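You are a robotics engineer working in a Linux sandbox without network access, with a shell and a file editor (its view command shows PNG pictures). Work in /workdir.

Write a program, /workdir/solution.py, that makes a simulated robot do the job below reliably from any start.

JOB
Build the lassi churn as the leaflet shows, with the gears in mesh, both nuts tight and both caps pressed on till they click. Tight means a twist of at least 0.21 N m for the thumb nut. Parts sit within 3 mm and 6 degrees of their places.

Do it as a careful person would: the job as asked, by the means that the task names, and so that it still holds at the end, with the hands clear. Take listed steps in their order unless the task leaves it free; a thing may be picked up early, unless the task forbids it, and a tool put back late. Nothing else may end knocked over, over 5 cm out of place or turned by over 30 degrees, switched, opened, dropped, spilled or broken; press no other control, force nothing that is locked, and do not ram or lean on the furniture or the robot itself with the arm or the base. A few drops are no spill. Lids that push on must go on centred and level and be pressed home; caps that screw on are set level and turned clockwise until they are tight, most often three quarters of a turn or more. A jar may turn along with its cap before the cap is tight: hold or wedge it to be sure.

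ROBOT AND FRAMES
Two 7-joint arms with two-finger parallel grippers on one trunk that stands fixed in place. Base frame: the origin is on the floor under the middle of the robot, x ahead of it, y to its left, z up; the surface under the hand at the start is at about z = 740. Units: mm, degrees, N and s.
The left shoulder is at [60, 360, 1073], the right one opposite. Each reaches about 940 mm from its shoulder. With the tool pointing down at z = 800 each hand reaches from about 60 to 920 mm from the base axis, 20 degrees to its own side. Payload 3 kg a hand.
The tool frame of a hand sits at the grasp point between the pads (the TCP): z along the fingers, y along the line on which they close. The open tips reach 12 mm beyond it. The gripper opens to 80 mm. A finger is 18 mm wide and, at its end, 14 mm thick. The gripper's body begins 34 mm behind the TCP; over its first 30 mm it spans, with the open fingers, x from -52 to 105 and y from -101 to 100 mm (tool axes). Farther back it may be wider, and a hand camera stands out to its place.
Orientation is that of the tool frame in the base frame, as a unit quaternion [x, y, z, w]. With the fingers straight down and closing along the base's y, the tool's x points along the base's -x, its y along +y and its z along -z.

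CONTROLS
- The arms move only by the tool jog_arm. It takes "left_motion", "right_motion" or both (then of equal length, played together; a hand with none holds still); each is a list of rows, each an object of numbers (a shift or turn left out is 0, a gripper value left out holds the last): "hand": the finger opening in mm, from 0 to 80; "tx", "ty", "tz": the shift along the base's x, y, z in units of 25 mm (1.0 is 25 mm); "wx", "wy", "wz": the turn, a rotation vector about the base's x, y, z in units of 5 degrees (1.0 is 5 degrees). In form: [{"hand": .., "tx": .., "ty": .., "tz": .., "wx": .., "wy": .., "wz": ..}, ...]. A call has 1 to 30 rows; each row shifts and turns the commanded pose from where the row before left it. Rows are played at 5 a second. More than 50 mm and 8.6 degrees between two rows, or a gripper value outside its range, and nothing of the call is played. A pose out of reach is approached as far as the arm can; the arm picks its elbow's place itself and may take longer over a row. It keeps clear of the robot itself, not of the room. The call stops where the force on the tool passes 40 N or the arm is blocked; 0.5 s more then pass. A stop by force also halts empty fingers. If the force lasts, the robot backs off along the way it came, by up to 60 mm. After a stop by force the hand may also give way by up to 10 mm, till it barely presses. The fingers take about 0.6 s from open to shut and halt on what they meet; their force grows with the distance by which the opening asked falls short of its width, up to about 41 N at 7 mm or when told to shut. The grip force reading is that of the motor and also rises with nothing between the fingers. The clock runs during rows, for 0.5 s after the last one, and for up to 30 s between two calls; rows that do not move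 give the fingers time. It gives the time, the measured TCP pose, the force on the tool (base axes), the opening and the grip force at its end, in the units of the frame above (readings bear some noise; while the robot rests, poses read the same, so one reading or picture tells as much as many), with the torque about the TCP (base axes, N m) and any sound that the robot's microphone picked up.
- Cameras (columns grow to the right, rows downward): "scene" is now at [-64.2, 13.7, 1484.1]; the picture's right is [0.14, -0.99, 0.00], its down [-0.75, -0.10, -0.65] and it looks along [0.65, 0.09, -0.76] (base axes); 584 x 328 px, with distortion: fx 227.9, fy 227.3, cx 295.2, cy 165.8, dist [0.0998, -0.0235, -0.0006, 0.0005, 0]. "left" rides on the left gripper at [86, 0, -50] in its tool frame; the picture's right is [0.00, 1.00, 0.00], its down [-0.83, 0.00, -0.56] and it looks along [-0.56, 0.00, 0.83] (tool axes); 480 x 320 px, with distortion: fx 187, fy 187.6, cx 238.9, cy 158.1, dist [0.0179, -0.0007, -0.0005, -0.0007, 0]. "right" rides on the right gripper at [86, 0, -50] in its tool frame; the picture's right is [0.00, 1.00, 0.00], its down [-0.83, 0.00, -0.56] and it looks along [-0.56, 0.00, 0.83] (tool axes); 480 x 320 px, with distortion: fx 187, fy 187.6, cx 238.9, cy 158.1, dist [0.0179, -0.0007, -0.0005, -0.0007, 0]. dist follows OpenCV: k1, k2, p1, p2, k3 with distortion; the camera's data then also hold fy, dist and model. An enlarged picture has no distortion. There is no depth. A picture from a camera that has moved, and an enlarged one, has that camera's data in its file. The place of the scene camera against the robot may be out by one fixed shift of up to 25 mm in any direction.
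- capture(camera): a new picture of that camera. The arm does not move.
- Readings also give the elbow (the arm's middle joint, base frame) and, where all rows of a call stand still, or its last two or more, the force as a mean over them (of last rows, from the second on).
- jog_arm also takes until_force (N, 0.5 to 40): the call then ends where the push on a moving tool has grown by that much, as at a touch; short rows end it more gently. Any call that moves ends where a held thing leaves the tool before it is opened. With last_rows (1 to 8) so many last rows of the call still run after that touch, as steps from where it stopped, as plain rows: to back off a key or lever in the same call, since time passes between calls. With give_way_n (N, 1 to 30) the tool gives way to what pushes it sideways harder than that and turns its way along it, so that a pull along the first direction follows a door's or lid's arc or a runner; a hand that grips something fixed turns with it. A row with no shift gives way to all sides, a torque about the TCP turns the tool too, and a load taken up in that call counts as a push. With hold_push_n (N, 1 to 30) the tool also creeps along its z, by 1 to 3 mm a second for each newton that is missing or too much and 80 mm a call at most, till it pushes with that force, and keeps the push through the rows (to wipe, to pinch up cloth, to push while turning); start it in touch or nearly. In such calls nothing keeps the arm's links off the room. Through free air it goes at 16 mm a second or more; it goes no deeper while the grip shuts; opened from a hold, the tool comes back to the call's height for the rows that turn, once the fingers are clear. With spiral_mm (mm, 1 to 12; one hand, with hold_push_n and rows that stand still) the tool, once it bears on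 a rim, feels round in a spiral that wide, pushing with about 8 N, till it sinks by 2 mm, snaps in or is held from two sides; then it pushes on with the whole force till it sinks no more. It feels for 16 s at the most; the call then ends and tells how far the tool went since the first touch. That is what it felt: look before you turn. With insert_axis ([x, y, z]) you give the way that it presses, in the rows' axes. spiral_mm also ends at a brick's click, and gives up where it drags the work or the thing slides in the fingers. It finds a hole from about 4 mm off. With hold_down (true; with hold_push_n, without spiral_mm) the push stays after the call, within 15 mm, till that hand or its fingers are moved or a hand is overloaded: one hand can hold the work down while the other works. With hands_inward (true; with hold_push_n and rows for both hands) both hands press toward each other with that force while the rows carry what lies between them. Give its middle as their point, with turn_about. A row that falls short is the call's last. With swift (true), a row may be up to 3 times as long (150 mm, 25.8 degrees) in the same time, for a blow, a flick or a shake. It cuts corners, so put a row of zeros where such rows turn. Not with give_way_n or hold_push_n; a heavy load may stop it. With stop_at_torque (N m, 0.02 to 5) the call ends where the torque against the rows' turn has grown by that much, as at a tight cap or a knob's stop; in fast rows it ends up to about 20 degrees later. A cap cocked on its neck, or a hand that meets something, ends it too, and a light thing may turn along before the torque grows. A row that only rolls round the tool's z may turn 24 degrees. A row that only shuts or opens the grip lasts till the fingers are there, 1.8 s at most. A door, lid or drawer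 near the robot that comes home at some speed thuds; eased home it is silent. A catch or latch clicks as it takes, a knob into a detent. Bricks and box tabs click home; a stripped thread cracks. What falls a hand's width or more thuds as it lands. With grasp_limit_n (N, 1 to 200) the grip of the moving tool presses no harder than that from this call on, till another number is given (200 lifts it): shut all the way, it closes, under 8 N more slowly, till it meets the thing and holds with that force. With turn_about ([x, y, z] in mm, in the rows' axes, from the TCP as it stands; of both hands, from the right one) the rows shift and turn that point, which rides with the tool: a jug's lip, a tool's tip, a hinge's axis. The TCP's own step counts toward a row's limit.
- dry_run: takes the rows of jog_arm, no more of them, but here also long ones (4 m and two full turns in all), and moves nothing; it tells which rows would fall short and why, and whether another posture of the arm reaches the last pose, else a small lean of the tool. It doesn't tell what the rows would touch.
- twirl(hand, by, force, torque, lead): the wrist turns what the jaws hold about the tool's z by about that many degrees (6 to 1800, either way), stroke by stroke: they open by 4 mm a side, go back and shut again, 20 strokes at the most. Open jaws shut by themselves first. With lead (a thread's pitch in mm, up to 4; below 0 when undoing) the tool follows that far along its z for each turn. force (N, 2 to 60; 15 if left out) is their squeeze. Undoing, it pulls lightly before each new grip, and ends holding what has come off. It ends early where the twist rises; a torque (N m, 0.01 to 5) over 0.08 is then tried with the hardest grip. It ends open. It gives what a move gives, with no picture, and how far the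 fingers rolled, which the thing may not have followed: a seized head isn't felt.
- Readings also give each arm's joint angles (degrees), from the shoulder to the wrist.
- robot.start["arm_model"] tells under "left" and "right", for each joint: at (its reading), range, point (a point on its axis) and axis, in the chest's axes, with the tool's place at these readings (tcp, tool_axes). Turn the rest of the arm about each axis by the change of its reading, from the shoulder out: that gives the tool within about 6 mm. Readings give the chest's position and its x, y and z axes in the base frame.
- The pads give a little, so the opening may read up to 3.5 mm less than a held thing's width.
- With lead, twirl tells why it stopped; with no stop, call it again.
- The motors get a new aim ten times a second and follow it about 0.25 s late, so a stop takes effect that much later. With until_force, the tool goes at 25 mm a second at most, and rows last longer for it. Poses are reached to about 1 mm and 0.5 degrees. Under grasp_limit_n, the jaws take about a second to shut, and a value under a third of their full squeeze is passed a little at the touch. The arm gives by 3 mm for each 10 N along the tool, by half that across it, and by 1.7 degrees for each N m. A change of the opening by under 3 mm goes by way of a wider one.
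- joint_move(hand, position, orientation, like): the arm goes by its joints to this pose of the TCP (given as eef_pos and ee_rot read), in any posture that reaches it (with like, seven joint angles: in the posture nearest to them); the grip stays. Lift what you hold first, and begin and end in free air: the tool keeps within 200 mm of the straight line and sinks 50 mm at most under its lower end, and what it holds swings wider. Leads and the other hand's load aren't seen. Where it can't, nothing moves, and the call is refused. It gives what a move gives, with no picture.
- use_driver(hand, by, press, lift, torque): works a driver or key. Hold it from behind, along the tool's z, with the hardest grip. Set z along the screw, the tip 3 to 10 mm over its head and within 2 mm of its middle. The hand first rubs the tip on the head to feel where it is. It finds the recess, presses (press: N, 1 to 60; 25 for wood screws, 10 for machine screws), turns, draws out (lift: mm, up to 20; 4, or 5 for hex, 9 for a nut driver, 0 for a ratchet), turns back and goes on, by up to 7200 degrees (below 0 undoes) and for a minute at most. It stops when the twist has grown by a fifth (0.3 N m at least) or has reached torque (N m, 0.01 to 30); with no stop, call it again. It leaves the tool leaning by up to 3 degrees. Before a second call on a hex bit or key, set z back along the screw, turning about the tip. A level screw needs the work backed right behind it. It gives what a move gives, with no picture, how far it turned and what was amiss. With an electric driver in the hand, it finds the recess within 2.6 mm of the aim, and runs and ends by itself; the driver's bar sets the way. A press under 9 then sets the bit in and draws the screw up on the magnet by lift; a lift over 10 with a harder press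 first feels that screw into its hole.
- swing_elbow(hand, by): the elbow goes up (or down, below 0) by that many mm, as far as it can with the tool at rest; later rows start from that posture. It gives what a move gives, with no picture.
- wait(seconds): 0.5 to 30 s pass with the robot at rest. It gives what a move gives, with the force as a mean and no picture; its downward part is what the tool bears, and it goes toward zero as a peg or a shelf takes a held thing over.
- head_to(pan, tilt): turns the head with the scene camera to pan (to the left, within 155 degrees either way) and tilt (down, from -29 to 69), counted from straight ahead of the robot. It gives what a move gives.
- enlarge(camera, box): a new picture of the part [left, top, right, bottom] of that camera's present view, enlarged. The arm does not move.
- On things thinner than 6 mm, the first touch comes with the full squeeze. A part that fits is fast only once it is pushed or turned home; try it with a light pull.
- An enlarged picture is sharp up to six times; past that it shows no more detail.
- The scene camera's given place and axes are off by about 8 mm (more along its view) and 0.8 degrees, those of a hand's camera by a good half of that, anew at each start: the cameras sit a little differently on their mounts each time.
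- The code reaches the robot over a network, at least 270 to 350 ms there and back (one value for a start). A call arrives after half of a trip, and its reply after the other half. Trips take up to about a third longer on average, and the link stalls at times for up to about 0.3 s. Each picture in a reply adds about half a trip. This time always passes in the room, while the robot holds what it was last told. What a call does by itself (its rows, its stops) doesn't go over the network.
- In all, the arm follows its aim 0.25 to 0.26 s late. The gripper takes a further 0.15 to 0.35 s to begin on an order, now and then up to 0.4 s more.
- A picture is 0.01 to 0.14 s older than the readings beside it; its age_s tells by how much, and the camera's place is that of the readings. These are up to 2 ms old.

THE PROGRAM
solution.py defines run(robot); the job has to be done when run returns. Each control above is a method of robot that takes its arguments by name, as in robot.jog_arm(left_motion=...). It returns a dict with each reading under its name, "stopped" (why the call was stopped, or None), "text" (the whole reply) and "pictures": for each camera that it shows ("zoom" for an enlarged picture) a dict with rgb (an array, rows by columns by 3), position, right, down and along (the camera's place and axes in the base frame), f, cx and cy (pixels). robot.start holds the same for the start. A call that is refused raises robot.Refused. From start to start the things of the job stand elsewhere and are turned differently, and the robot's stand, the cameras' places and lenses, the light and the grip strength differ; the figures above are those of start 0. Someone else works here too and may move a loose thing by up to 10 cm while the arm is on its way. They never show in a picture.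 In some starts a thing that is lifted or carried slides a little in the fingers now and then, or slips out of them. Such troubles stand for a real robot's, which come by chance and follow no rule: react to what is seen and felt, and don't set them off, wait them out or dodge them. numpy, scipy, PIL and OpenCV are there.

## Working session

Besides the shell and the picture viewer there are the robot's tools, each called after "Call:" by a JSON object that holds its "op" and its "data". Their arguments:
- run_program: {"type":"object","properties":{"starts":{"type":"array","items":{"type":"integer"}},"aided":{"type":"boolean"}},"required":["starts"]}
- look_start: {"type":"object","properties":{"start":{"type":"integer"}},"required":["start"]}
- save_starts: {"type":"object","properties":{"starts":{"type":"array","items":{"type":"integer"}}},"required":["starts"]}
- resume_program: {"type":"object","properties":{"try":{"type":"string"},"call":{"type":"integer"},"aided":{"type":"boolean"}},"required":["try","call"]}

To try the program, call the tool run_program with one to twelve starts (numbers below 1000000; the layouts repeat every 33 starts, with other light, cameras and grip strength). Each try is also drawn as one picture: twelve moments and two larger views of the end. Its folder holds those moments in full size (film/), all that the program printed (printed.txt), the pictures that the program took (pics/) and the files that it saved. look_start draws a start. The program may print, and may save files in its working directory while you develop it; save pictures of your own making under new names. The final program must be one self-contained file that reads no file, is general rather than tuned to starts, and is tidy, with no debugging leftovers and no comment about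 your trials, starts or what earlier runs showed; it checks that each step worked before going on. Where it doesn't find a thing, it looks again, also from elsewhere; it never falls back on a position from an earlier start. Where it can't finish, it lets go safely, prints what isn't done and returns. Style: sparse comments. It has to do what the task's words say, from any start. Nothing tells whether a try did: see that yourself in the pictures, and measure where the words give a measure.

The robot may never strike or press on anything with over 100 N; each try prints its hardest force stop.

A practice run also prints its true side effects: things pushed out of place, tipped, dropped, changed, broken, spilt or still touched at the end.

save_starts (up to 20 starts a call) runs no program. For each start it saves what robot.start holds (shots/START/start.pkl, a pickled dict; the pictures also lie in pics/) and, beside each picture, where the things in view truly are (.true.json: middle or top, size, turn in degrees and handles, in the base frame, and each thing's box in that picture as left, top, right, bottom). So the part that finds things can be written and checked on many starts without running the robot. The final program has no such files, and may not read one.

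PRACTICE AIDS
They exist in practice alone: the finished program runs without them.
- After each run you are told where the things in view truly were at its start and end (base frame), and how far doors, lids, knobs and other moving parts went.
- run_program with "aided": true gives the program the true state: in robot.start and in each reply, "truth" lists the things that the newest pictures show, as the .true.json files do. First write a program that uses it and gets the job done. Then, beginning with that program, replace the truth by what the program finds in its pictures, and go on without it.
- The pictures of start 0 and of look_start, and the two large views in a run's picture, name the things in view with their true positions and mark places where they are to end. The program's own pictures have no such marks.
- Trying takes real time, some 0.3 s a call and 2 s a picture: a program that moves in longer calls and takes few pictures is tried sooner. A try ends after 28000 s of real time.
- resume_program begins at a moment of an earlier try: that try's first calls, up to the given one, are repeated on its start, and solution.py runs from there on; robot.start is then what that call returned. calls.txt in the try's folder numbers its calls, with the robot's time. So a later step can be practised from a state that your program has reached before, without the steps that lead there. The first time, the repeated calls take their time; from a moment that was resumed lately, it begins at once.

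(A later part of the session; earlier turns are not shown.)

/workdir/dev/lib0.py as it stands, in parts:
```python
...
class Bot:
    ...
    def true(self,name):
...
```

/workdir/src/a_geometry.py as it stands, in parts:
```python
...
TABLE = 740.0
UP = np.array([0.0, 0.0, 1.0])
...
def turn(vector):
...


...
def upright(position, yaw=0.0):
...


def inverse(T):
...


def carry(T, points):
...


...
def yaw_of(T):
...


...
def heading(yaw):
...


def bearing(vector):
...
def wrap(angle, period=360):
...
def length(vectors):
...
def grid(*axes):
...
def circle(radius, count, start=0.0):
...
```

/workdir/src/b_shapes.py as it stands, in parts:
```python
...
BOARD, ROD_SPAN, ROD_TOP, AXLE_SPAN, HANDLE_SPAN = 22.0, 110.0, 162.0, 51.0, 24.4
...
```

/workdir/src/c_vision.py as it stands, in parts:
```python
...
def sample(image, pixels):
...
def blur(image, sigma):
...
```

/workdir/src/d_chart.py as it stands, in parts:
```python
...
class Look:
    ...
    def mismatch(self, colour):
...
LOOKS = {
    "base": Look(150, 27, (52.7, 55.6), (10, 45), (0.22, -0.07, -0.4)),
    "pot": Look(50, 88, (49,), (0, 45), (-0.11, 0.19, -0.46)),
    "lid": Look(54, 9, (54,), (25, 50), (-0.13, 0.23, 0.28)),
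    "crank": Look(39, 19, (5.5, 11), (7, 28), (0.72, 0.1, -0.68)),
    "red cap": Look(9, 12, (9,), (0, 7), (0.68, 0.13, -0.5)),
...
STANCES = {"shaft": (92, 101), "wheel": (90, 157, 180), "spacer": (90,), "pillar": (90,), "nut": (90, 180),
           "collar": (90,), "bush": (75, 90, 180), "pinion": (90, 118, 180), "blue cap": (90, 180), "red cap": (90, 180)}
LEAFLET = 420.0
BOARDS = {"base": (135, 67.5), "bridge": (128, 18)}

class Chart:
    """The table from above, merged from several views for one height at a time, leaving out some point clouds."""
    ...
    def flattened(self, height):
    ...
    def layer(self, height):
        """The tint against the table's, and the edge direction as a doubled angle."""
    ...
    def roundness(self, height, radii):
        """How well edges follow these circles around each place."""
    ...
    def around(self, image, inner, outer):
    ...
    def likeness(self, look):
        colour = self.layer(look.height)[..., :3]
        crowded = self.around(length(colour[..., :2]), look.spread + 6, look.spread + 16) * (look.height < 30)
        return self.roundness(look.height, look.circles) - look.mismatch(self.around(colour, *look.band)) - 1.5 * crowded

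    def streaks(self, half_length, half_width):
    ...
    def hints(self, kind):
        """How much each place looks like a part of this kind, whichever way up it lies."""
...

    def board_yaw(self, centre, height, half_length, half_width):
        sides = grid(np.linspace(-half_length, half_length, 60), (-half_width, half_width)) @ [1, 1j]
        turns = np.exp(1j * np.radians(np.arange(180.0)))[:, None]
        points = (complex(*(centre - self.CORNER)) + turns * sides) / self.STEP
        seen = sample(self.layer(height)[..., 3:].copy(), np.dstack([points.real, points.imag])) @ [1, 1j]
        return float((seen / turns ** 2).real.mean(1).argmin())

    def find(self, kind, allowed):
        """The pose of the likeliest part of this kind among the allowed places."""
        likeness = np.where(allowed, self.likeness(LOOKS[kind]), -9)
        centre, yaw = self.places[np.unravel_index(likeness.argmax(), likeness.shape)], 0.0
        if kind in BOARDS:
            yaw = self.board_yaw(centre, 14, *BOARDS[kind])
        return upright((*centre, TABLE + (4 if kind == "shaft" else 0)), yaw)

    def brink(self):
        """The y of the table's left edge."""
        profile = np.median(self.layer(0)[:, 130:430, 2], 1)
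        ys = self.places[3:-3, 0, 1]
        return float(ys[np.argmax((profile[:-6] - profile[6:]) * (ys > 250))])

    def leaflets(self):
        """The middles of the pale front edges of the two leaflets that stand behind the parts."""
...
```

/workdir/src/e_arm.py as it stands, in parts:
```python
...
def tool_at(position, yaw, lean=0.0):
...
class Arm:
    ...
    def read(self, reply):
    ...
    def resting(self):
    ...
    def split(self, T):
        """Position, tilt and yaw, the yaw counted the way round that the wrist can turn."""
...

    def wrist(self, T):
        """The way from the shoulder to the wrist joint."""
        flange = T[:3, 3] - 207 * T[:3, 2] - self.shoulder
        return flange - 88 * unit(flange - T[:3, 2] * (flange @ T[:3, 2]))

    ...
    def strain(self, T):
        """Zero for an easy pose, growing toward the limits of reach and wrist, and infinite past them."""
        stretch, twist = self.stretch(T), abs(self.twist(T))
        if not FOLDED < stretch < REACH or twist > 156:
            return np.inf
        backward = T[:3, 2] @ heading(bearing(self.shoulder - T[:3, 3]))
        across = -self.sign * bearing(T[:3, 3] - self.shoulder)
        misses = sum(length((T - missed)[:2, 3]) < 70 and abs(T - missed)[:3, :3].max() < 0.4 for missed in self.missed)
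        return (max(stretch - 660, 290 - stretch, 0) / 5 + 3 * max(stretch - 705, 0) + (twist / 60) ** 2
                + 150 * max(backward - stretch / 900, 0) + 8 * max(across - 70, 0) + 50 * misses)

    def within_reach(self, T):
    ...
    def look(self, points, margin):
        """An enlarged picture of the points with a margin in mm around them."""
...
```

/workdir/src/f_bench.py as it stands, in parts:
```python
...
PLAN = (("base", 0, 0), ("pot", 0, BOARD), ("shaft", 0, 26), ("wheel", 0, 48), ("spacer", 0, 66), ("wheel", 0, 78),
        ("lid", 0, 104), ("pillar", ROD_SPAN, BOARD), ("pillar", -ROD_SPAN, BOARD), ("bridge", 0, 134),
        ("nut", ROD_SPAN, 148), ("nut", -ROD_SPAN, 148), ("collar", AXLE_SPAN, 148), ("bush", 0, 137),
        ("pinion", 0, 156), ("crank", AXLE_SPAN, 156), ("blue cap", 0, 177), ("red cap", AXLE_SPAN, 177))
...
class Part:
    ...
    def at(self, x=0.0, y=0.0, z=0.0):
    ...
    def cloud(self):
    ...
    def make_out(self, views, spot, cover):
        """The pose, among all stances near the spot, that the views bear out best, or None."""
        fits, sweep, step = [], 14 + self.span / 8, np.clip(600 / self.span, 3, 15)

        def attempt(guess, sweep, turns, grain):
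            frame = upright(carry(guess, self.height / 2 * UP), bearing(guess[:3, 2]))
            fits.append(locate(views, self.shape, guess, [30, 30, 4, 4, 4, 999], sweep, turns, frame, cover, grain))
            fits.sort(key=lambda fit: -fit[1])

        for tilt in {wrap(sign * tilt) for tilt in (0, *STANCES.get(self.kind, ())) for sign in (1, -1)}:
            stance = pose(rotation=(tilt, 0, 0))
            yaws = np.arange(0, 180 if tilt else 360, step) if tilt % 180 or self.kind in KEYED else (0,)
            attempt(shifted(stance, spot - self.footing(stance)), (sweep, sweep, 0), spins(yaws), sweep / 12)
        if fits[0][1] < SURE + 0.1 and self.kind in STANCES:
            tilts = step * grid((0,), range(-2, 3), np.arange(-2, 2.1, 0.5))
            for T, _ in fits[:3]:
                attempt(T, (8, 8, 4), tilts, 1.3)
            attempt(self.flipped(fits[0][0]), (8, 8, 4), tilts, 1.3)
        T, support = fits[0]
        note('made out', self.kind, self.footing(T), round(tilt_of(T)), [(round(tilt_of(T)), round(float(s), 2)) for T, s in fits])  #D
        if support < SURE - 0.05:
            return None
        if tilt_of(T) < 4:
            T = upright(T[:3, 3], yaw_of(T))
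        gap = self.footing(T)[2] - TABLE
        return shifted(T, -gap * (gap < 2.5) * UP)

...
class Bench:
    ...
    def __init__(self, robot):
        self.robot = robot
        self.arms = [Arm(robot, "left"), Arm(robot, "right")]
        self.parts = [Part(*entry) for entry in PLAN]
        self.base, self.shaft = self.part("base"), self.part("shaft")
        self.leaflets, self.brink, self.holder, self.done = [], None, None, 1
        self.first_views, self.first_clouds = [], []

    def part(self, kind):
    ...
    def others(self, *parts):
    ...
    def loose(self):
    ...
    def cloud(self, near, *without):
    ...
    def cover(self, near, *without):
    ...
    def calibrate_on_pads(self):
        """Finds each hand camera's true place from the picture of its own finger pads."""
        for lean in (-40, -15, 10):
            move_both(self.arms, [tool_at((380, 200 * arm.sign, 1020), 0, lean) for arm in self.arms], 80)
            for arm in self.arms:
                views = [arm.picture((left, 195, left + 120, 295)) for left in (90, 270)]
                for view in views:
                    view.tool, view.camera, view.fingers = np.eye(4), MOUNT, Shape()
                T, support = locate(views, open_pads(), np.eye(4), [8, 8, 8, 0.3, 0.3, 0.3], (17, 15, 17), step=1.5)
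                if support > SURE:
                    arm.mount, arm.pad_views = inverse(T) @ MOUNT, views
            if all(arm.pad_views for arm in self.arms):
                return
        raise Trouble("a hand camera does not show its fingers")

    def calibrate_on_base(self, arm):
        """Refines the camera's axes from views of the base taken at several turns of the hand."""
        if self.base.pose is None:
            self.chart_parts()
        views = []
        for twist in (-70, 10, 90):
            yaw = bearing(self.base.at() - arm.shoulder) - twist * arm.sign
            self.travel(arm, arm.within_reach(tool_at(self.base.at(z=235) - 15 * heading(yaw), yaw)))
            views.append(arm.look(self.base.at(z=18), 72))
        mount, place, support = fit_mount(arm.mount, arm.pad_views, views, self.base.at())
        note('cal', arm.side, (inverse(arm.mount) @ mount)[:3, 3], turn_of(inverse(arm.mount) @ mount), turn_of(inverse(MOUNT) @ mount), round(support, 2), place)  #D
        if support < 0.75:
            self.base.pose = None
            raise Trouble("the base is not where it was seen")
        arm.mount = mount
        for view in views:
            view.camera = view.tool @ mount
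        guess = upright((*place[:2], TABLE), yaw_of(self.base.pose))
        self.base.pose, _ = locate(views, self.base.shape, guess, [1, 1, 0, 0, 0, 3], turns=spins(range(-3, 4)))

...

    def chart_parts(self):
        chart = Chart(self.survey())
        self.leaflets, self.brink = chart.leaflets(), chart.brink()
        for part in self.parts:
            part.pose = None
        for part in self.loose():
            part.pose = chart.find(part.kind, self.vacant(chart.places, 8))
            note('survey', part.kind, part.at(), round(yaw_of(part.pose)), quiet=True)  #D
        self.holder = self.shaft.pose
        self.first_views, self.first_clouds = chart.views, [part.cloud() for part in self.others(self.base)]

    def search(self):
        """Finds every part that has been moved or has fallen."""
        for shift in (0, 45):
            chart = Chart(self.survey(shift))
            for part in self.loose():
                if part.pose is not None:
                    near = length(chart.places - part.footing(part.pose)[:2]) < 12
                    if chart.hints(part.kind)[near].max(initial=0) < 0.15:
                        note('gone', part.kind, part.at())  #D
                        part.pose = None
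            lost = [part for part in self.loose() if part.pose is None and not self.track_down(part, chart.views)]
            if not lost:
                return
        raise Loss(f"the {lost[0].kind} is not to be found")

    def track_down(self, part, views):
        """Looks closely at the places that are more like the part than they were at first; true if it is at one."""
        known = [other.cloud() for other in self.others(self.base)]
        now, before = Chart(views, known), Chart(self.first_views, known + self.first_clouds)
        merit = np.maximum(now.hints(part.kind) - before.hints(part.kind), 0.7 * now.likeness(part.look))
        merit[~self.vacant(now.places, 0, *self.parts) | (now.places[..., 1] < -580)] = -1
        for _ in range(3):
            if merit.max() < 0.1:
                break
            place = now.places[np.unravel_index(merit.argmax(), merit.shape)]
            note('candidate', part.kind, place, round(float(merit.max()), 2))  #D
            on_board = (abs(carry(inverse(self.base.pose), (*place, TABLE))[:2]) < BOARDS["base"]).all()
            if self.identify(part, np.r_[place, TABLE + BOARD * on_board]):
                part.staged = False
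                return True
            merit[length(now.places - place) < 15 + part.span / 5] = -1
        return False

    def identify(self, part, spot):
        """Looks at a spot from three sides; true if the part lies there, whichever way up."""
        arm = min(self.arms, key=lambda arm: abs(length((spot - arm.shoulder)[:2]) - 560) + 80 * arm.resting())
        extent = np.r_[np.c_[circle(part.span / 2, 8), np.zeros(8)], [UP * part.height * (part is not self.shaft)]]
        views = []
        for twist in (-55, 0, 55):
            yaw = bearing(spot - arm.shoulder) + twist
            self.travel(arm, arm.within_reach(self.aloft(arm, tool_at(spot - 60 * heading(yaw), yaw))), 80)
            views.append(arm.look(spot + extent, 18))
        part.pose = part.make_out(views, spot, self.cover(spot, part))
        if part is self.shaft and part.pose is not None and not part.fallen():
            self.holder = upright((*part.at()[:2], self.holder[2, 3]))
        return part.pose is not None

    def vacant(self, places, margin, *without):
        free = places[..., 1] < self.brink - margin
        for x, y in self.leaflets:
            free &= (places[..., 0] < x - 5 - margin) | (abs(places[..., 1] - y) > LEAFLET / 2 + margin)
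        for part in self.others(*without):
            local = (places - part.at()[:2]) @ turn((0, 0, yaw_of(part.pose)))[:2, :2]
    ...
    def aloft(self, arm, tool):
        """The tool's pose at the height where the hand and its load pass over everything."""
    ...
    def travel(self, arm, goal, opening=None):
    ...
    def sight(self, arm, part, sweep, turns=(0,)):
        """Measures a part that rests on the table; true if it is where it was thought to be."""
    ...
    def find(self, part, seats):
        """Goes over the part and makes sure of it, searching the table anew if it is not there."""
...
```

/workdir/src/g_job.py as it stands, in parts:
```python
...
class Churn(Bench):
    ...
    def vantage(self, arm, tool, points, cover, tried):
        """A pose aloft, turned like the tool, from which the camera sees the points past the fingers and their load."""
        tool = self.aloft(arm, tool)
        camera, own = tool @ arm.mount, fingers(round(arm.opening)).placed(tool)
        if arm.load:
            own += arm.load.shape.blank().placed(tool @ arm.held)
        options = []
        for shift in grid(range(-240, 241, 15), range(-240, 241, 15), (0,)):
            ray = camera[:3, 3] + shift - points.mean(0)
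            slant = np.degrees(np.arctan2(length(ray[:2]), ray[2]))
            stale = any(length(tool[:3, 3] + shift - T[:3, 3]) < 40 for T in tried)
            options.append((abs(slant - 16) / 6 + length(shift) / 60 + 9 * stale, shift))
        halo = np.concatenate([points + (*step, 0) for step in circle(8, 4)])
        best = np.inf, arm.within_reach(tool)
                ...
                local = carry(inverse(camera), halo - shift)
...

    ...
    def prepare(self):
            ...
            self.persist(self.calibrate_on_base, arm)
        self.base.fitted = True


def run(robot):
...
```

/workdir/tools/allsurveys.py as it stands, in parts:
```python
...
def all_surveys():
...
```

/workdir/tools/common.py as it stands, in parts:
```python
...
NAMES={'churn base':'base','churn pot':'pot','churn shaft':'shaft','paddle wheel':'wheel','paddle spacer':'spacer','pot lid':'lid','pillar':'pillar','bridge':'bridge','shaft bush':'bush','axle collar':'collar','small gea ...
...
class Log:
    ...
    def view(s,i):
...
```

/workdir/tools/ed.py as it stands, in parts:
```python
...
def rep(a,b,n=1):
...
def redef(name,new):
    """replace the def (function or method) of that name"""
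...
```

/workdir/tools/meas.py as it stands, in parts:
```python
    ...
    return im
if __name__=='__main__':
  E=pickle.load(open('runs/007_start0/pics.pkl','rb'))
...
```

```bash
cd /workdir && cat tools/allsurveys.py; OMP_NUM_THREADS=1 python3 - <<'E'
import re,glob,numpy as np,pickle,json
N={'churn base':'base','churn pot':'pot','churn shaft':'shaft','paddle wheel':'wheel','paddle spacer':'spacer','pot lid':'lid','pillar':'pillar','bridge':'bridge','shaft bush':'bush','axle collar':'collar','small gear':'pinion','crank gear':'crank','thumb nut':'nut'}
import os; print(os.listdir('runs/023_start36'))
E
```

```text
exec(open('/workdir/tools/common.py').read())
def all_surveys():
    seen=set()
    for d in sorted(glob.glob('/workdir/runs/*'))[::-1]:
        n=int(d.split('start')[1].split('_')[0])
        if n in seen or not os.path.exists(d+'/log.pkl'): continue
        try: G=Log(d)
        except Exception: continue
        ids=[i for i,v in enumerate(G.L['views'][:24]) if abs(v['aim'][2,3]-1080)<3]
        if len(ids)<12: continue
        seen.add(n); yield n,[G.view(i) for i in ids[:12]]
    for d,vs,tr in surveys():
        n=int(d.split('start')[1].split('_')[0])
        if n not in seen: seen.add(n); yield n,vs
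['film', 'calls.txt', 'solution.py', 'notes.txt', 'printed.txt', 'pics', 'log.pkl', 'film.png']
```

```bash
cd /workdir && cat dev/debug.py | head -60; ls shots | tr '\n' ' '; ls shots/3 shots/3/pics
```

```text
# ---- debug layer
import pickle as _pk, sys as _sys, traceback as _tb, base64 as _b64, zlib as _zl
np.set_printoptions(precision=1, suppress=True, linewidth=220)
_L = dict(views=[], fits=[], notes=[], calls=0, clock=0, cps=[], replies=[])
_N = {'churn base':'base','churn pot':'pot','churn shaft':'shaft','paddle wheel':'wheel','paddle spacer':'spacer','pot lid':'lid','pillar':'pillar','bridge':'bridge','shaft bush':'bush','axle collar':'collar','small gear':'pinion','crank gear':'crank','thumb nut':'nut','shaft cap':'blue cap','axle cap':'red cap'}
def note(*a, quiet=False):
    _L['notes'].append(('. ' if quiet else '') + f"[{_L['calls']} {_L['clock']:.0f}s] " + ' '.join(str(x) for x in a))
def log_view(arm, view, reply):
    view.id = len(_L['views']); view.truth = reply.get('truth')
    _L['views'].append(dict(pic={k: v for k, v in reply['pictures']['zoom'].items() if k != 'rgb'}, mount=arm.mount, opening=arm.opening,
                            side=arm.side, aim=arm.aim, call=_L['calls'], truth=view.truth))
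_locate = locate
def locate(views, shape, guess, spread, sweep=(0, 0, 0), turns=((0, 0, 0),), frame=None, cover=None, step=1.0):
    T, s = _locate(views, shape, guess, spread, sweep, turns, frame, cover, step)
    f = _sys._getframe(1); kind = getattr(f.f_locals.get('part') or f.f_locals.get('nut') or f.f_locals.get('shaft'), 'kind', '') or ''.join(k for k, m in MARKS.items() if m is f.f_locals.get('mark')); tag = f.f_code.co_name + ' ' + kind
    _L['fits'].append(dict(tag=tag, views=[v.id for v in views], edges=shape.edges.astype(np.float32), solids=shape.solids, guess=guess, T=T, s=s,
                           cover=cover.solids if cover else [], args=(spread, sweep, list(turns), frame), step=step))
    tr = [(t['centre'], t['foot_top_z'], t['yaw'], t['tilt']) for t in views[-1].truth or [] if _N.get(t['name']) == (kind or 'base') and np.hypot(*(np.array(t['centre'][:2]) - T[:2, 3])) < 30]
    note(f"  fit{len(_L['fits'])-1}", tag, T[:3, 3], round(yaw_of(T), 1), 'tilt', round(tilt_of(T), 1), 'd', (T - guess)[:3, 3], round(s, 2), *tr)
    return T, s
def _state(b):
    simple = lambda o: {k: v for k, v in vars(o).items() if k not in ('reply', 'pad_views', 'parts', 'arms', 'holds', 'first_views') and isinstance(v, (np.ndarray, list, tuple, bool, int, float, type(None), dict, set))}
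    return dict(bench=simple(b), parts=[simple(p) for p in b.parts], arms=[dict(simple(a), load=b.parts.index(a.load) if a.load else None) for a in b.arms])
def checkpoint(b):
    _L['cps'].append((_L['calls'], _pk.dumps(_state(b)))); note('=== checkpoint', [p.kind for p in b.parts if not p.fitted][:1])
def restore(b):
    _B.append(b)
    if not _RESUME: return False
    _L['calls'], s = _pk.loads(_zl.decompress(_b64.b64decode(_RESUME))); s = _pk.loads(s)
    vars(b).update(s['bench'])
    for p, d in zip(b.parts, s['parts']): vars(p).update({k: d[k] for k in d if k not in ('width', 'grip_height', 'height')})
    for a, d in zip(b.arms, s['arms']): vars(a).update(d); a.load = None if d['load'] is None else b.parts[d['load']]
    return True
_B, _SEEN = [], {}
def _watch(r):
    loads = [a.load.kind for b in _B for a in b.arms if a.load]
    for t in r.get('truth') or []:
        if 'centre' not in t: continue
        k, c = _N.get(t['name'], t['name']), np.array(t['centre']); old = _SEEN.setdefault(k, [])
        i = min(range(len(old)), key=lambda i: length(old[i] - c), default=None)
        if i is None or length(old[i] - c) > 20 and len(old) < (2 if k in ('wheel', 'nut', 'pillar') else 1): old.append(c); continue
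        if length(old[i] - c) > 5 and k not in loads and (c[2] < 775 or length((c - _SEEN.get('base', [c * 0])[0])[:2]) > 125 or k == 'base'): note('MOVED', k, old[i], c, t['yaw'], t['tilt'])
        old[i] = c
class _Robot:
    def __init__(self, r): self._r, self.start, self.Refused = r, r.start, r.Refused
    def __getattr__(self, name):
        def call(**kw):
            _L['calls'] += 1
            r = getattr(self._r, name)(**kw)
            _L['clock'] = r.get('clock', _L['clock'])
            _L['replies'].append((_L['calls'], name, {k: v for k, v in kw.items() if 'motion' not in k}, {k: v for k, v in r.items() if k not in ('pictures', 'truth')}))
            _watch(r)
            extra = {k: v for k, v in r.items() if k not in ('stopped', 'text', 'clock', 'truth', 'pictures', 'stops so far') and not k.startswith(('left', 'right', 'chest', 'head', 'stopped in row'))}
            if extra and name != 'enlarge': note('   reply', name, extra)
            return r
        return call
_run = run
def run(robot):
0 1 10 11 12 13 14 15 16 17 18 19 2 3 33 38 4 44 5 6 7 71 8 9 shots/3:
pics
start.pkl

shots/3/pics:
000_left.json
000_left.png
000_left.true.json
000_right.json
000_right.png
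000_right.true.json
000_scene.json
000_scene.png
000_scene.true.json
```

```bash
cd /workdir && cat > tools/svbench.py <<'E'
"""svbench.py half : first survey against truth"""
exec(open('/workdir/tools/allsurveys.py').read())
import json,re
NAMES.update({'shaft cap':'blue cap','axle cap':'red cap'})
def truth(n):
    out=[]
    def add(k,c):
        if not any(k==a and length(np.subtract(c,b))<15 for a,b in out): out.append((k,c))
    for f in glob.glob(f'/workdir/shots/{n%33}/pics/*.true.json'):
        J=json.load(open(f)); J=J if isinstance(J,list) else J.get('things') or next(v for v in J.values() if isinstance(v,list))
        for t in J:
            if t['name'] in NAMES: add(NAMES[t['name']],t['centre'][:2])
    for d in glob.glob('/workdir/runs/*/notes.txt'):
        if int(d.split('start')[1].split('/')[0].split('_')[0])%33==n%33:
            for m in re.finditer(r'sight ([a-z]+(?: cap)?) \[ *(\S+) +(\S+) .*?\] (0\.[6-9])',open(d).read()):
                if sum(k==m[1] for k,_ in out)<(2 if m[1] in('nut','wheel','pillar') else 1): add(m[1],[float(m[2]),float(m[3])])
    return out
class B(Bench):
    def __init__(s,vs):
        s.parts=[Part(*e) for e in PLAN]; s.base,s.shaft=s.part('base'),s.part('shaft'); s.vs=vs
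    def survey(s): return s.vs
if __name__=='__main__':
    for i,(n,vs) in enumerate(all_surveys()):
        if i%2!=int(sys.argv[1]): continue
        b=B(vs); b.chart_parts(); tr=truth(n); bad=[]
        for p in b.parts:
            c=[x for k,x in tr if k==p.kind]
            if p.pose is None: bad.append(f'{p.kind} none')
            elif len(c)>=sum(q.kind==p.kind for q in b.parts) and min(length(p.at()[:2]-x) for x in c)>13: bad.append(f'{p.kind} {p.at()[:2].astype(int)} true {np.array(c,int).tolist()}')
        print(n,len(tr),'OK' if not bad else bad,end='; ' if not bad else '\n',flush=True)
E
export OMP_NUM_THREADS=1; (python3 tools/svbench.py 0 > /tmp/o1 2>&1 & python3 tools/svbench.py 1 > /tmp/o2 2>&1; wait); cat /tmp/o1 /tmp/o2 | tail -30
```

```text
52 18 OK; 47 18 OK; 40 18 OK; 36 18 ['bridge [ 906 -300] true [[675, 42]]', 'bush [ 616 -551] true [[569, -64]]']
7 18 OK; 4 18 OK; 2 18 OK; 17 18 OK; 8 18 OK; 10 18 OK; 16 18 OK; 1 18 OK; 0 18 OK; 18 18 OK; 9 18 OK; 50 18 OK; 45 18 OK; 39 18 OK; 35 18 OK; 6 18 OK; 3 18 OK; 19 18 OK; 14 18 OK; 12 18 OK; 42 18 OK; 11 18 OK; 15 18 OK; 5 18 OK; 13 18 OK; 
```

```bash
cd /workdir && cat > /tmp/c.py <<'E'
exec(open('/workdir/tools/allsurveys.py').read())
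for n,vs in all_surveys():
    if n in (36,3):
        c=Chart(vs); print(n,np.round(np.mean(c.woods,0),2),c.leaflets(),c.brink())
        for k,p,w in (('bridge',(675,42),(906,-300)),('bush',(569,-64),(616,-551))):
            L=LOOKS[k]; col=c.layer(L.height)[...,:3]; lk=c.likeness(L); r=c.roundness(L.height,L.circles); a=c.around(col,*L.band)
            for q in (p,w):
                i=np.unravel_index(np.where(length(c.places-q)<9,lk,-9).argmax(),lk.shape); print(' ',k,c.places[i],'like',round(float(lk[i]),2),'round',round(float(r[i]),2),'col',a[i],'mis',round(float(L.mismatch(a[i])),2))
        if n==36:
            t=sum(np.dstack([rgb*w[...,None],w]) for rgb,w in c.flattened(14)); im=(t[...,:3]/np.maximum(t[...,3:],1e-3))[::-1,::-1].transpose(1,0,2)
            cv2.imwrite('/workdir/view/a.png',cv2.resize(im[...,::-1],None,fx=1.25,fy=1.25))
E
OMP_NUM_THREADS=1 python3 /tmp/c.py
```

```text
36 [ 0.17 -0.26  4.89] [(np.float64(835.5), np.float64(25.0)), (np.float64(835.5), np.float64(-660.5))] 464.5
  bridge [669.   47.5] like 0.28 round 0.38 col [ 0.23 -0.1  -0.49] mis 0.0
  bridge [ 906.  -300.5] like 0.33 round 0.47 col [ 0.16 -0.13 -0.37] mis 0.08
  bush [564. -59.] like -0.12 round 0.42 col [-0.03  0.1  -0.1 ] mis 0.45
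  bush [ 616.5 -551. ] like 0.22 round 0.63 col [-0.12  0.2  -0.03] mis 0.13
3 [ 0.15 -0.29  4.94] [(np.float64(841.5), np.float64(23.5)), (np.float64(841.5), np.float64(-663.5))] 472.0
  bridge [675.  43.] like 0.58 round 0.68 col [ 0.23 -0.08 -0.38] mis 0.01
  bridge [ 910.5 -306.5] like 0.31 round 0.45 col [ 0.16 -0.13 -0.36] mis 0.07
  bush [570.  -63.5] like 0.51 round 0.72 col [-0.07  0.16  0.11] mis 0.11
  bush [ 621. -554.] like 0.24 round 0.64 col [-0.13  0.22 -0.  ] mis 0.11[ WARN:0@3.009] global loadsave.cpp:1063 imwrite_ Unsupported depth image for selected encoder is fallbacked to CV_8U.
```

View /workdir/view/a.png

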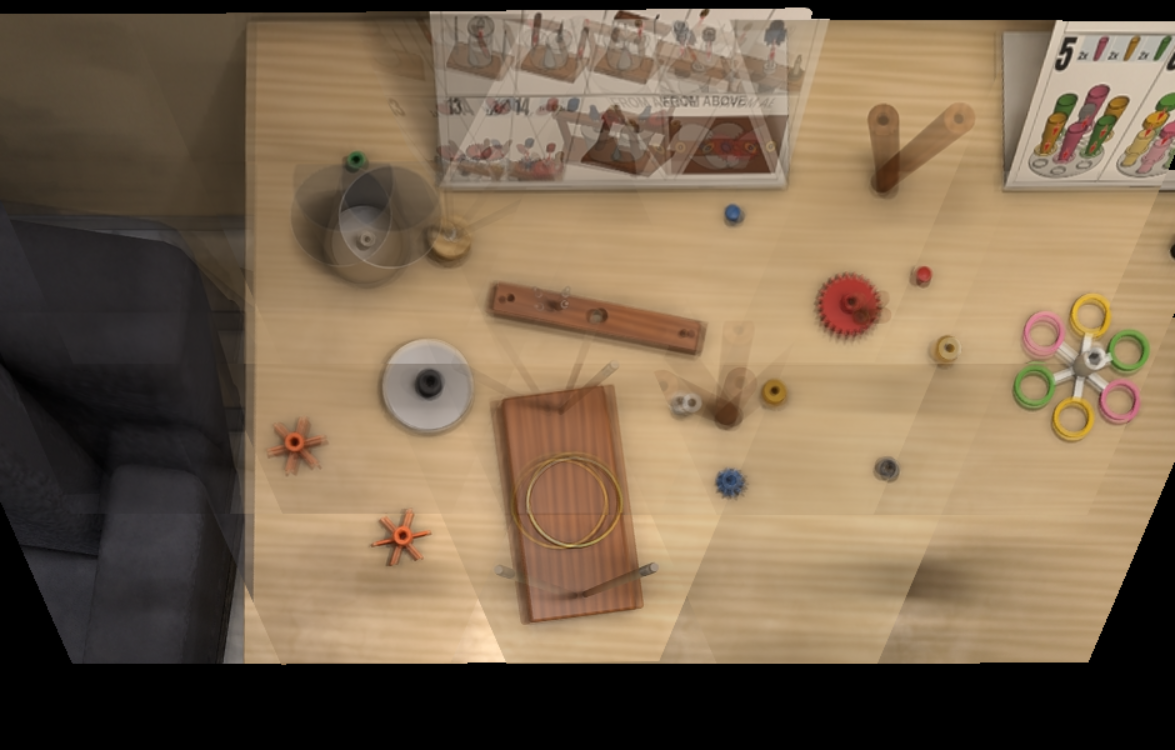

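```bash
cd /workdir && cat > /tmp/p3.py <<'E'
exec(open('/workdir/tools/ed.py').read())
rep('''        if self.base.pose is None:
            self.chart_parts()
''','''        if self.base.pose is None:
            self.first_views = self.survey()
            self.chart_parts()
''')
rep('''        for view in views:
            view.camera = view.tool @ mount
''','''        for view in views + self.first_views[self.arms.index(arm)::2]:
            view.camera = view.tool @ mount
''')
redef('chart_parts','''
    def chart_parts(self):
        """Places the loose parts from the first survey, leaving out what lies before the neighbour's leaflet."""
        chart = Chart(self.first_views)
        self.leaflets, self.brink = chart.leaflets(), chart.brink()
        self.border = max([-600] + [y + LEAFLET / 2 for _, y in self.leaflets if y < -LEAFLET])
        for part in self.loose():
            part.pose = None
        for part in self.loose():
            allowed = self.vacant(chart.places, 8) & (chart.places[..., 1] > self.border)
            part.pose = part.home = chart.find(part.kind, allowed)
            note('survey', part.kind, part.at(), round(yaw_of(part.pose)), quiet=True)  #D
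        self.holder, self.first_clouds = self.shaft.pose, [part.cloud() for part in self.others(self.base)]
''')
rep('''        self.leaflets, self.brink, self.holder, self.done = [], None, None, 1
''','''        self.leaflets, self.brink, self.border, self.holder, self.done = [], None, None, None, 1
''')
rep('''        self.base.fitted = True
''','''        self.base.fitted = True
        self.chart_parts()
''')
redef('track_down','''
    def likely_spots(self, part, views):
        """Up to three spots that are more like the part than they were at first, favouring its way to the churn."""
        known = [other.cloud() for other in self.others(self.base)]
        now, before = Chart(views, known), Chart(self.first_views, known + self.first_clouds)
        places, start, end = now.places, part.home[:2, 3], self.base.at()[:2]
        if part is self.shaft:
            self.holder = now.find("shaft", length(places - self.holder[:2, 3]) < 115)
            yield np.r_[self.holder[:2, 3], TABLE]
        merit = np.maximum(now.hints(part.kind) - before.hints(part.kind), 0.7 * now.likeness(part.look))
        merit -= np.maximum(length(places - start) + length(places - end) - length(end - start) - 200, 0) / 2000
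        merit[~self.vacant(places, 0, *self.parts) | (places[..., 1] < self.border - 60)] = -1
        for _ in range(3):
            if merit.max() > 0.1:
                place = places[np.unravel_index(merit.argmax(), merit.shape)]
                note('candidate', part.kind, place, round(float(merit.max()), 2))  #D
                on_board = (abs(carry(inverse(self.base.pose), (*place, TABLE))[:2]) < BOARDS["base"]).all()
                yield np.r_[place, TABLE + BOARD * on_board]
                merit[length(places - place) < 15 + part.span / 5] = -1

    def track_down(self, part, views):
        part.staged = False
        return any(self.identify(part, spot) for spot in self.likely_spots(part, views))
''')
redef('identify','''
    def identify(self, part, spot):
        """Looks at a spot from three sides; true if the part is there, whichever way up."""
        arm = min(self.arms, key=lambda arm: abs(length((spot - arm.shoulder)[:2]) - 560) + 80 * arm.resting()
                  + 30 * arm.crossing(spot, 55))
        extent = np.r_[np.c_[circle(part.span / 2, 8), np.zeros(8)], [UP * part.height * (part is not self.shaft)]]
        views = []
        for twist in (-55, 0, 55):
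            yaw = bearing(spot - arm.shoulder) + twist
            self.travel(arm, arm.within_reach(self.aloft(arm, tool_at(spot - 60 * heading(yaw), yaw))), 80)
            views.append(arm.look(spot + extent, 18))
            if part is self.shaft and length((spot - self.holder[:3, 3])[:2]) < 15:
                part.pose = self.holder
                if self.sight(arm, part, 12):
                    return True
                part.pose = None
        part.pose = part.make_out(views, spot, self.cover(spot, part))
        return part.pose is not None
''')
rep('''for tilt in {wrap(sign * tilt) for tilt in (0, *STANCES.get(self.kind, ())) for sign in (1, -1)}:''',
    '''stances = STANCES.get(self.kind, ()) + (0,) * (self.kind != "shaft")
        for tilt in {wrap(sign * tilt) for tilt in stances for sign in (1, -1)}:''')
rep('''        across = -self.sign * bearing(T[:3, 3] - self.shoulder)
''','')
rep('8 * max(across - 70, 0)','8 * self.crossing(T[:3, 3], 70)')
rep('''    def wrist(self, T):''','''    def crossing(self, point, limit):
        """By how many degrees past the limit the arm has to reach across the chest."""
        return max(-self.sign * bearing(point - self.shoulder) - limit, 0)

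    def wrist(self, T):''')
E
python3 /tmp/p3.py; cat > tools/tdbench.py <<'E'
"""tdbench.py glob kinds... : candidate ranking after logged losses"""
exec(open('/workdir/tools/common.py').read())
import re
C=[]
def note(*a,**k):
    if a[0]=='candidate': C.append((a[2],a[3]))
class B(Bench):
    def __init__(s,G,call):
        s.parts=[Part(*e) for e in PLAN]; s.base,s.shaft=s.part('base'),s.part('shaft'); V=G.L['views']
        st=pickle.loads([c for c in G.L['cps'] if c[0]<=call][-1][1]) if G.L['cps'] else None
        M={v['side']:v['mount'] for v in V}
        def views(ids):
            vs=[G.view(i) for i in ids]
            for v in vs: v.camera=v.tool@M[v.e['side']]
            return vs
        s.first_views=views([i for i,v in enumerate(V[:24]) if abs(v['aim'][2,3]-1080)<3][:12]); s.chart_parts()
        if st:
            for p,d in zip(s.parts,st['parts']):
                if d['fitted']: p.pose,p.fitted=d['pose'],True
        else: s.part('pot').pose=upright(s.base.at(z=22))
        s.views=views([i for i,v in enumerate(V) if v['call']<=call][-12:])
for d in sorted(sum((glob.glob('/workdir/runs/'+g) for g in sys.argv[1].split(',')),[])):
    G=Log(d); last={}; done=set()
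    for l in open(d+'/notes.txt'):
        if m:=re.match(r'\[(\d+) .*MOVED (\w+(?: cap)?) \[.*?\] \[(.*?)\] \S+ (\d+)',l): last[m[2]]=np.array(m[3].split(),float),int(m[4])
        if (m:=re.match(r'\[(\d+) .*candidate (\w+(?: cap)?) ',l)) and m[2] in sys.argv[2:] and m[2] not in done and m[2] in last:
            done.add(m[2]); b=B(G,int(m[1])); p=b.part(m[2]); p.pose=None; C.clear(); h=b.holder; list(b.likely_spots(p,b.views)); t,tilt=last[m[2]]
            print(d[14:],m[2],tilt,'holder',round(length((h-b.holder)[:2,3])),[(round(length(c-t[:2])),s) for c,s in C],flush=True)
E
export OMP_NUM_THREADS=1; (python3 tools/tdbench.py '022*' shaft > /tmp/o1 2>&1 & python3 tools/tdbench.py '023*' shaft > /tmp/o2 2>&1; wait); cat /tmp/o1 /tmp/o2 | tail -30
```

```text
022_start14 shaft 99 holder 2 [(62, 0.96), (7, 0.94), (40, 0.53)]
022_start17 shaft 95 holder 2 [(6, 1.06), (43, 0.83), (52, 0.63)]
022_start19 shaft 98 holder 3 [(5, 0.66), (46, 0.53), (68, 0.49)]
022_start2 shaft 99 holder 2 [(9, 0.98), (39, 0.89), (59, 0.88)]
022_start3 shaft 101 holder 2 [(3, 0.86), (44, 0.72), (202, 0.52)]
022_start4 shaft 99 holder 0 [(3, 0.98), (46, 0.83), (91, 0.55)]
022_start6 shaft 99 holder 2 [(8, 0.76), (140, 0.43), (187, 0.4)]
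022_start7 shaft 92 holder 2 [(5, 1.02), (51, 0.79), (44, 0.76)]
023_start35 shaft 101 holder 0 [(9, 0.96), (38, 0.89), (57, 0.83)]
023_start36 shaft 3 holder 5 [(121, 0.51), (146, 0.45), (100, 0.45)]
023_start39 shaft 0 holder 8 [(157, 0.35), (201, 0.32), (1, 0.29)]
023_start40 shaft 101 holder 2 [(20, 1.02), (68, 0.77), (46, 0.68)]
023_start45 shaft 92 holder 3 [(8, 1.25), (55, 0.69), (48, 0.33)]
023_start47 shaft 101 holder 2 [(43, 1.03), (6, 0.93), (54, 0.68)]
023_start50 shaft 92 holder 2 [(8, 0.74), (40, 0.42), (108, 0.33)]
023_start52 shaft 95 holder 2 [(7, 0.64), (193, 0.5), (56, 0.48)]
```

```bash
cd /workdir && for s in 47 45 52 40 50 35; do echo == $s; grep "DROP\|TROUBLE\|rake\|set down\|gone\|thud" runs/023_start$s/notes.txt | grep -v "test drop" | sed 's/  */ /g' | cut -c1-75 | head -12; done; sed -i 's/b=B(vs); b.chart_parts()/b=B(vs); b.first_views=vs; b.chart_parts()/' tools/svbench.py; python3 - <<'E'
s=open('/workdir/tools/allsurveys.py').read()
s=s.replace("seen.add(n); yield n,[G.view(i) for i in ids[:12]]","""seen.add(n); vs=[G.view(i) for i in ids[:12]]; M={v['side']:v['mount'] for v in G.L['views']}
        for v in vs: v.camera=v.tool@M[v.e['side']]
        yield n,vs""")
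open('/workdir/tools/allsurveys.py','w').write(s)
s=open('/workdir/tools/svbench.py').read()
s=s.replace("if __name__","""MG=[]
_find=Chart.find
def find(s,kind,allowed):
    T=_find(s,kind,allowed); lk=np.where(allowed,s.likeness(LOOKS[kind]),-9); top=lk.max()
    for k,c in TR:
        if k==kind: lk[length(s.places-c)<20]=-9
    if top-lk.max()<.2: MG.append(f'{kind} {top:.2f}/{lk.max():.2f}@{s.places[np.unravel_index(lk.argmax(),lk.shape)].astype(int)}')
    return T
Chart.find=find
if __name__""").replace("b=B(vs);","TR=truth(n); MG.clear(); b=B(vs);").replace("print(n,len(tr),","print(n,round(b.border-b.leaflets[0][1]),*MG,")
open('/workdir/tools/svbench.py','w').write(s)
E
export OMP_NUM_THREADS=1; (python3 tools/svbench.py 0 > /tmp/o1 2>&1 & python3 tools/svbench.py 1 > /tmp/o2 2>&1; wait); cat /tmp/o1 /tmp/o2 | tail -30
```

```text
== 47
[69 126s] DROP shaft [754.2 379.3 744.1] 73 4
[110 237s] set down shaft [471.2 -74.1 747.7] 90 [438.5 2.9 755.1 10.6 4.5 
[233 526s] TROUBLE the pillar slipped out of the fingers
[272 594s] TROUBLE the pillar slipped out of the fingers
[312 665s] DROP pillar [ 652.3 -237.9 740.1] 56 4
[350 735s] set down pillar [440.1 -1. 740. ] 0 [439.5 -6.4 845.1 45.3 -2.5 
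[554 1462s] set down crank [440.1 -41. 740.2] 0 [462.5 -49.4 783.4 12.2 -2.
[555 1468s] reply jog_arm {'heard': 'thud'}
[555 1468s] TROUBLE the crank slipped out of the fingers
[592 1545s] reply jog_arm {'heard': 'thud'}
[592 1545s] TROUBLE the crank slipped out of the fingers
== 45
[72 133s] reply jog_arm {'heard': 'thud'}
[73 134s] DROP shaft [788.7 267.7 744.1] 167 3
[146 307s] set down spacer [540. 257. 740.] 0 [540.7 256.2 754.2 -0.2 -0.1 
[222 458s] TROUBLE the pillar slipped out of the fingers
[276 558s] TROUBLE the pillar slipped out of the fingers
== 52
[68 122s] reply jog_arm {'heard': 'thud'}
[69 123s] DROP shaft [818.4 296.5 744.1] 122 3
[205 392s] reply jog_arm {'heard': 'thud'}
[206 393s] DROP pillar [ 497. -248.8 740.1] 96 3
[241 452s] set down pillar [460. 325.1 740. ] 0 [453.4 325.1 798.9 -0.9 -62
[388 1055s] reply jog_arm {'heard': 'thud'}
[388 1055s] TROUBLE the collar slipped out of the fingers
[520 1316s] set down blue cap [480. 325. 740.] 0 [477.9 324.6 757.1 7.4 -41
== 40
[71 132s] DROP shaft [784.9 373.2 744.1] 74 3
[104 209s] set down shaft [782.4 449.7 747.7] 90 [744.1 480. 753.9 6.7 8.6 
[221 457s] DROP pillar [622.3 6.3 739.9] 59 4
[266 559s] set down pillar [500.2 419.3 740.1] 0 [495.5 422.5 846. -27.5 -3
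[267 566s] reply jog_arm {'heard': 'thud, thud'}
[267 566s] TROUBLE the pillar slipped out of the fingers
[311 653s] set down pillar [500. 418.9 740. ] 0 [ 493.8 417. 799.9 19.6 -59
[538 1420s] TROUBLE the crank is no longer where it was
[544 1434s] TROUBLE the fingers met something on their way to the crank
== 50
[69 124s] DROP shaft [671.2 143.9 744.1] 59 3
[238 474s] DROP pillar [ 711.1 -340.5 740. ] 18 3
[272 536s] set down pillar [460.2 255.7 740.1] 0 [463.9 250.9 845.5 33.3 31
== 35
[72 135s] reply jog_arm {'heard': 'thud'}
[73 136s] DROP shaft [710.1 234.2 744.1] 165 2
[106 213s] set down shaft [557.8 238. 747.7] 90 [547. 285.5 753.8 10.2 2.3 
[262 566s] DROP pillar [ 592.2 -231.5 740. ] 68 4
[296 624s] set down pillar [440. 275.6 740. ] 0 [433.8 276.6 799. -10.7 -61
52 -478 OK; 47 -480 OK; 40 -477 OK; 36 -482 pillar 0.53/0.41@[604 -68] pillar 0.41/0.41@[604 -68] ['pillar [604 -68] true [[560, -118], [840, -312]]']
7 -478 OK; 4 -478 OK; 2 -478 bridge 0.53/0.39@[696  -8] OK; 17 -418 OK; 8 -478 OK; 10 -480 OK; 16 -454 OK; 1 -480 OK; 0 -482 OK; 18 -478 OK; 9 -484 OK; 50 -418 OK; 45 -480 OK; 39 210 OK; 35 -480 bridge 0.57/0.45@[696  -8] OK; 6 210 OK; 3 -477 OK; 19 -477 OK; 14 -482 OK; 12 -480 OK; 42 -484 OK; 11 -474 OK; 15 -480 OK; 5 -465 OK; 13 -482 OK; 
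```

```bash
cd /workdir && cat > /tmp/p4.py <<'E'
exec(open('/workdir/tools/ed.py').read())
rep('''"""Places the loose parts from the first survey, leaving out what lies before the neighbour's leaflet."""''','''"""Places the loose parts from the views of the first survey."""''')
rep('''        self.border = max([-600] + [y + LEAFLET / 2 for _, y in self.leaflets if y < -LEAFLET])
''','')
rep('(chart.places[..., 1] > self.border)','(chart.places[..., 1] > self.brink - WORKPLACE)')
rep('self.border - 60','self.brink - WORKPLACE - 60')
rep('self.brink, self.border, self.holder, self.done = [], None, None, None, 1','self.brink, self.holder, self.done = [], None, None, 1')
rep('LEAFLET = 420.0\n','# The widths of a leaflet and of this workplace, which runs from the table\'s left edge to the neighbour\'s things.\nLEAFLET, WORKPLACE = 420.0, 920.0\n')
rep('''        colour = self.layer(look.height)[..., :3]
''','''        colour = self.layer(look.height)[..., :3]
        if look.height > 100:
            colour = (colour + self.layer(14)[..., :3]) / 2
''')
redef('board_yaw','''
    def peaks(self, merit, count, apart):
        """The best values of an image of the table, with their places."""
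        for _ in range(count):
            place = self.places[np.unravel_index(merit.argmax(), merit.shape)]
            yield merit.max(), place
            merit = np.where(length(self.places - place) < apart, -9, merit)

    def board_sides(self, centre, half_length, half_width):
        """How well edges run along the sides of a board, at each degree of its turn."""
        sides = grid(np.linspace(-half_length, half_length, 60), (-half_width, half_width)) @ [1, 1j]
        turns = np.exp(1j * np.radians(np.arange(180.0)))[:, None]
        points = (complex(*(centre - self.CORNER)) + turns * sides) / self.STEP
        seen = sample(blur(self.layer(14)[..., 3:].copy(), 1), np.dstack([points.real, points.imag])) @ [1, 1j]
        return -(seen / turns ** 2).real.mean(1)
''')
s=open('/workdir/src/d_chart.py').read()
a=s.index('        likeness = np.where(allowed'); b=s.index('    def brink')
s=s[:a]+'''        options = []
        for merit, centre in self.peaks(np.where(allowed, self.likeness(LOOKS[kind]), -9), 5 if kind in BOARDS else 1, 20):
            sides = self.board_sides(centre, *BOARDS[kind]) if kind in BOARDS else np.zeros(1)
            options.append((merit + sides.max(), upright((*centre, TABLE + 4 * (kind == "shaft")), sides.argmax())))
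        return max(options, key=lambda option: option[0])[1]

'''+s[b:]
open('/workdir/src/d_chart.py','w').write(s)
rep('''        for _ in range(3):
            if merit.max() > 0.1:
                place = places[np.unravel_index(merit.argmax(), merit.shape)]
                note('candidate', part.kind, place, round(float(merit.max()), 2))  #D
''','''        for value, place in now.peaks(merit, 3, 15 + part.span / 5):
            if value > 0.1:
                note('candidate', part.kind, place, round(float(value), 2))  #D
''')
rep('''                merit[length(places - place) < 15 + part.span / 5] = -1
''','')
E
python3 /tmp/p4.py; sed -i 's/round(b.border-b.leaflets\[0\]\[1\]),/round(yaw_of(b.base.pose)),round(yaw_of(b.part("bridge").pose)),/' tools/svbench.py; export OMP_NUM_THREADS=1; (python3 tools/svbench.py 0 > /tmp/o1 2>&1 & python3 tools/svbench.py 1 > /tmp/o2 2>&1; wait); cat /tmp/o1 /tmp/o2 | tail -30; echo; tools/n 023_start40 532 22 | cut -c1-150; tools/n 023_start45 138 8 | cut -c1-150
```

```text
52 14 87 OK; 47 98 86 OK; 40 2 90 OK; 36 8 79 pillar 0.28/0.19@[604 -68] OK; 7 2 90 OK; 4 91 92 OK; 2 91 82 bridge 0.53/0.39@[696  -8] OK; 17 172 88 OK; 8 92 90 OK; 10 87 93 OK; 16 91 98 OK; 1 150 81 OK; 0 7 84 OK; 18 177 1 OK; 9 90 98 OK; 50 173 88 OK; 45 160 90 OK; 39 22 90 OK; 35 91 82 bridge 0.57/0.45@[696  -8] OK; 6 22 90 OK; 3 8 79 OK; 19 15 87 OK; 14 97 86 OK; 12 160 91 OK; 42 90 98 OK; 11 70 74 OK; 15 89 70 OK; 5 88 87 OK; 13 53 92 OK; 
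[532 1404s] fit158 confirm pinion [402.2 218.5 893.8] -146.2 tilt 0.5 d [ 0.5 -0.4 -2.2] 0.77 ([403, 218, 906], [896, 916], -146, 0)
[532 1404s] === checkpoint ['crank']
[532 1404s] grasp crank right [409.5 -60.5 764. 0. 0. 0. ] 22 44 (1, 0, 0, 0) 3.7
[533 1406s] unwind right [ 31.3 28.3 33.4 93.3 -16.3 63.5 -74.2]
[534 1408s] unwound [ 57. 24.8 2.7 93.5 -0.6 61.9 -83.4]
[536 1414s] fit159 sight crank [410.6 -61.2 739.8] 45.8 tilt 0.0 d [ 1.1 -0.7 -0.2] 0.73 ([410, -61, 767], [740, 794], 46, 0)
[536 1414s] grasp crank right [410.6 -61.2 763.8 0. 0. 25.8] 22 44 (1, 0, 0, 340) 1.9
[538 1420s] fit160 sight crank [411.2 -61.1 739.4] 45.7 tilt 0.0 d [ 0.7 0.1 -0.4] 0.48 ([410, -61, 767], [740, 794], 46, 0)
[538 1420s] TROUBLE the crank is no longer where it was
[539 1424s] grasp crank right [410.6 -61.2 763.8 0. 0. 25.8] 22 44 (1, 0, 0, 340) 1.9
[541 1426s] fit161 sight crank [410.6 -61.4 739.6] 45.9 tilt 0.0 d [ 0. -0.2 -0.2] 0.73 ([410, -61, 767], [740, 794], 46, 0)
[541 1426s] grasp crank right [410.6 -61.4 763.6 0. 0. 25.9] 22 44 (1, 0, 0, 340) 1.9
[543 1431s] fit162 sight crank [411.3 -61. 739.2] 45.7 tilt 0.0 d [ 0.7 0.4 -0.5] 0.53 ([410, -61, 767], [740, 794], 46, 0)
[544 1434s] TROUBLE the fingers met something on their way to the crank
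[545 1439s] grasp crank right [411.3 -61. 763.2 0. 0. 25.7] 22 44 (1, 0, 0, 340) 1.9
[547 1440s] fit163 sight crank [410.8 -61.3 739. ] 45.9 tilt 0.0 d [-0.5 -0.3 -0.2] 0.73 ([410, -61, 767], [740, 794], 46, 0)
[547 1440s] grasp crank right [410.8 -61.3 763. 0. 0. 25.9] 22 44 (1, 0, 0, 340) 1.9
[549 1446s] fit164 sight crank [412.2 -60.8 738.5] 45.7 tilt 0.0 d [ 1.5 0.5 -0.5] 0.68 ([410, -61, 767], [740, 794], 46, 0)
[551 1451s] gripped crank 21.4 [0.7 0.6 0.4]
[552 1451s] fit165 inspect crank [413.5 -60.8 737.7] 45.8 tilt 0.8 d [0.1 0. 0. ] 0.65 ([411, -62, 767], [740, 794], 46, 0)
[552 1451s] held crank [-0.4 -0.1 -0. ] [-0.2 0.8 -0.1] 0.65 21.4
[555 1459s] fit166 sight_mark axle [350.1 215.6 924. ] 0.0 tilt 0.0 d [-3. -1.6 -0. ] 0.74
[138 289s] fit44 confirm wheel [419.5 15. 787.6] -159.5 tilt 0.3 d [-0. -0.4 -0.4] 0.82 ([419, 16, 797], [788, 806], 140, 0)
[138 289s] === checkpoint ['spacer']
[138 289s] grasp spacer left [606. 217. 754. 0. 0. -80.] 20 42 (0, 0, 0, 0) STAGE 28.1
[140 295s] fit45 sight spacer [604.6 216.9 740. ] 0.0 tilt 0.0 d [-1.4 -0.1 -0. ] 0.81 ([604, 217, 746], [740, 752], -108, 0)
[140 295s] grasp spacer left [604.6 216.9 754. 0. 0. -80. ] 20 42 (0, 0, 0, 0) STAGE 28.1
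[142 300s] fit46 sight spacer [605. 216.9 740. ] 0.0 tilt 0.0 d [ 0.4 -0.1 0. ] 0.88 ([604, 217, 746], [740, 752], -108, 0)
[144 305s] gripped spacer 19.0 [0.2 0.5 0.3]
[145 305s] fit47 inspect spacer [605.1 216.8 740.4] -0.2 tilt 0.2 d [-0.2 1.1 -0.2] 0.9 ([604, 217, 746], [740, 752], -108, 0)
```

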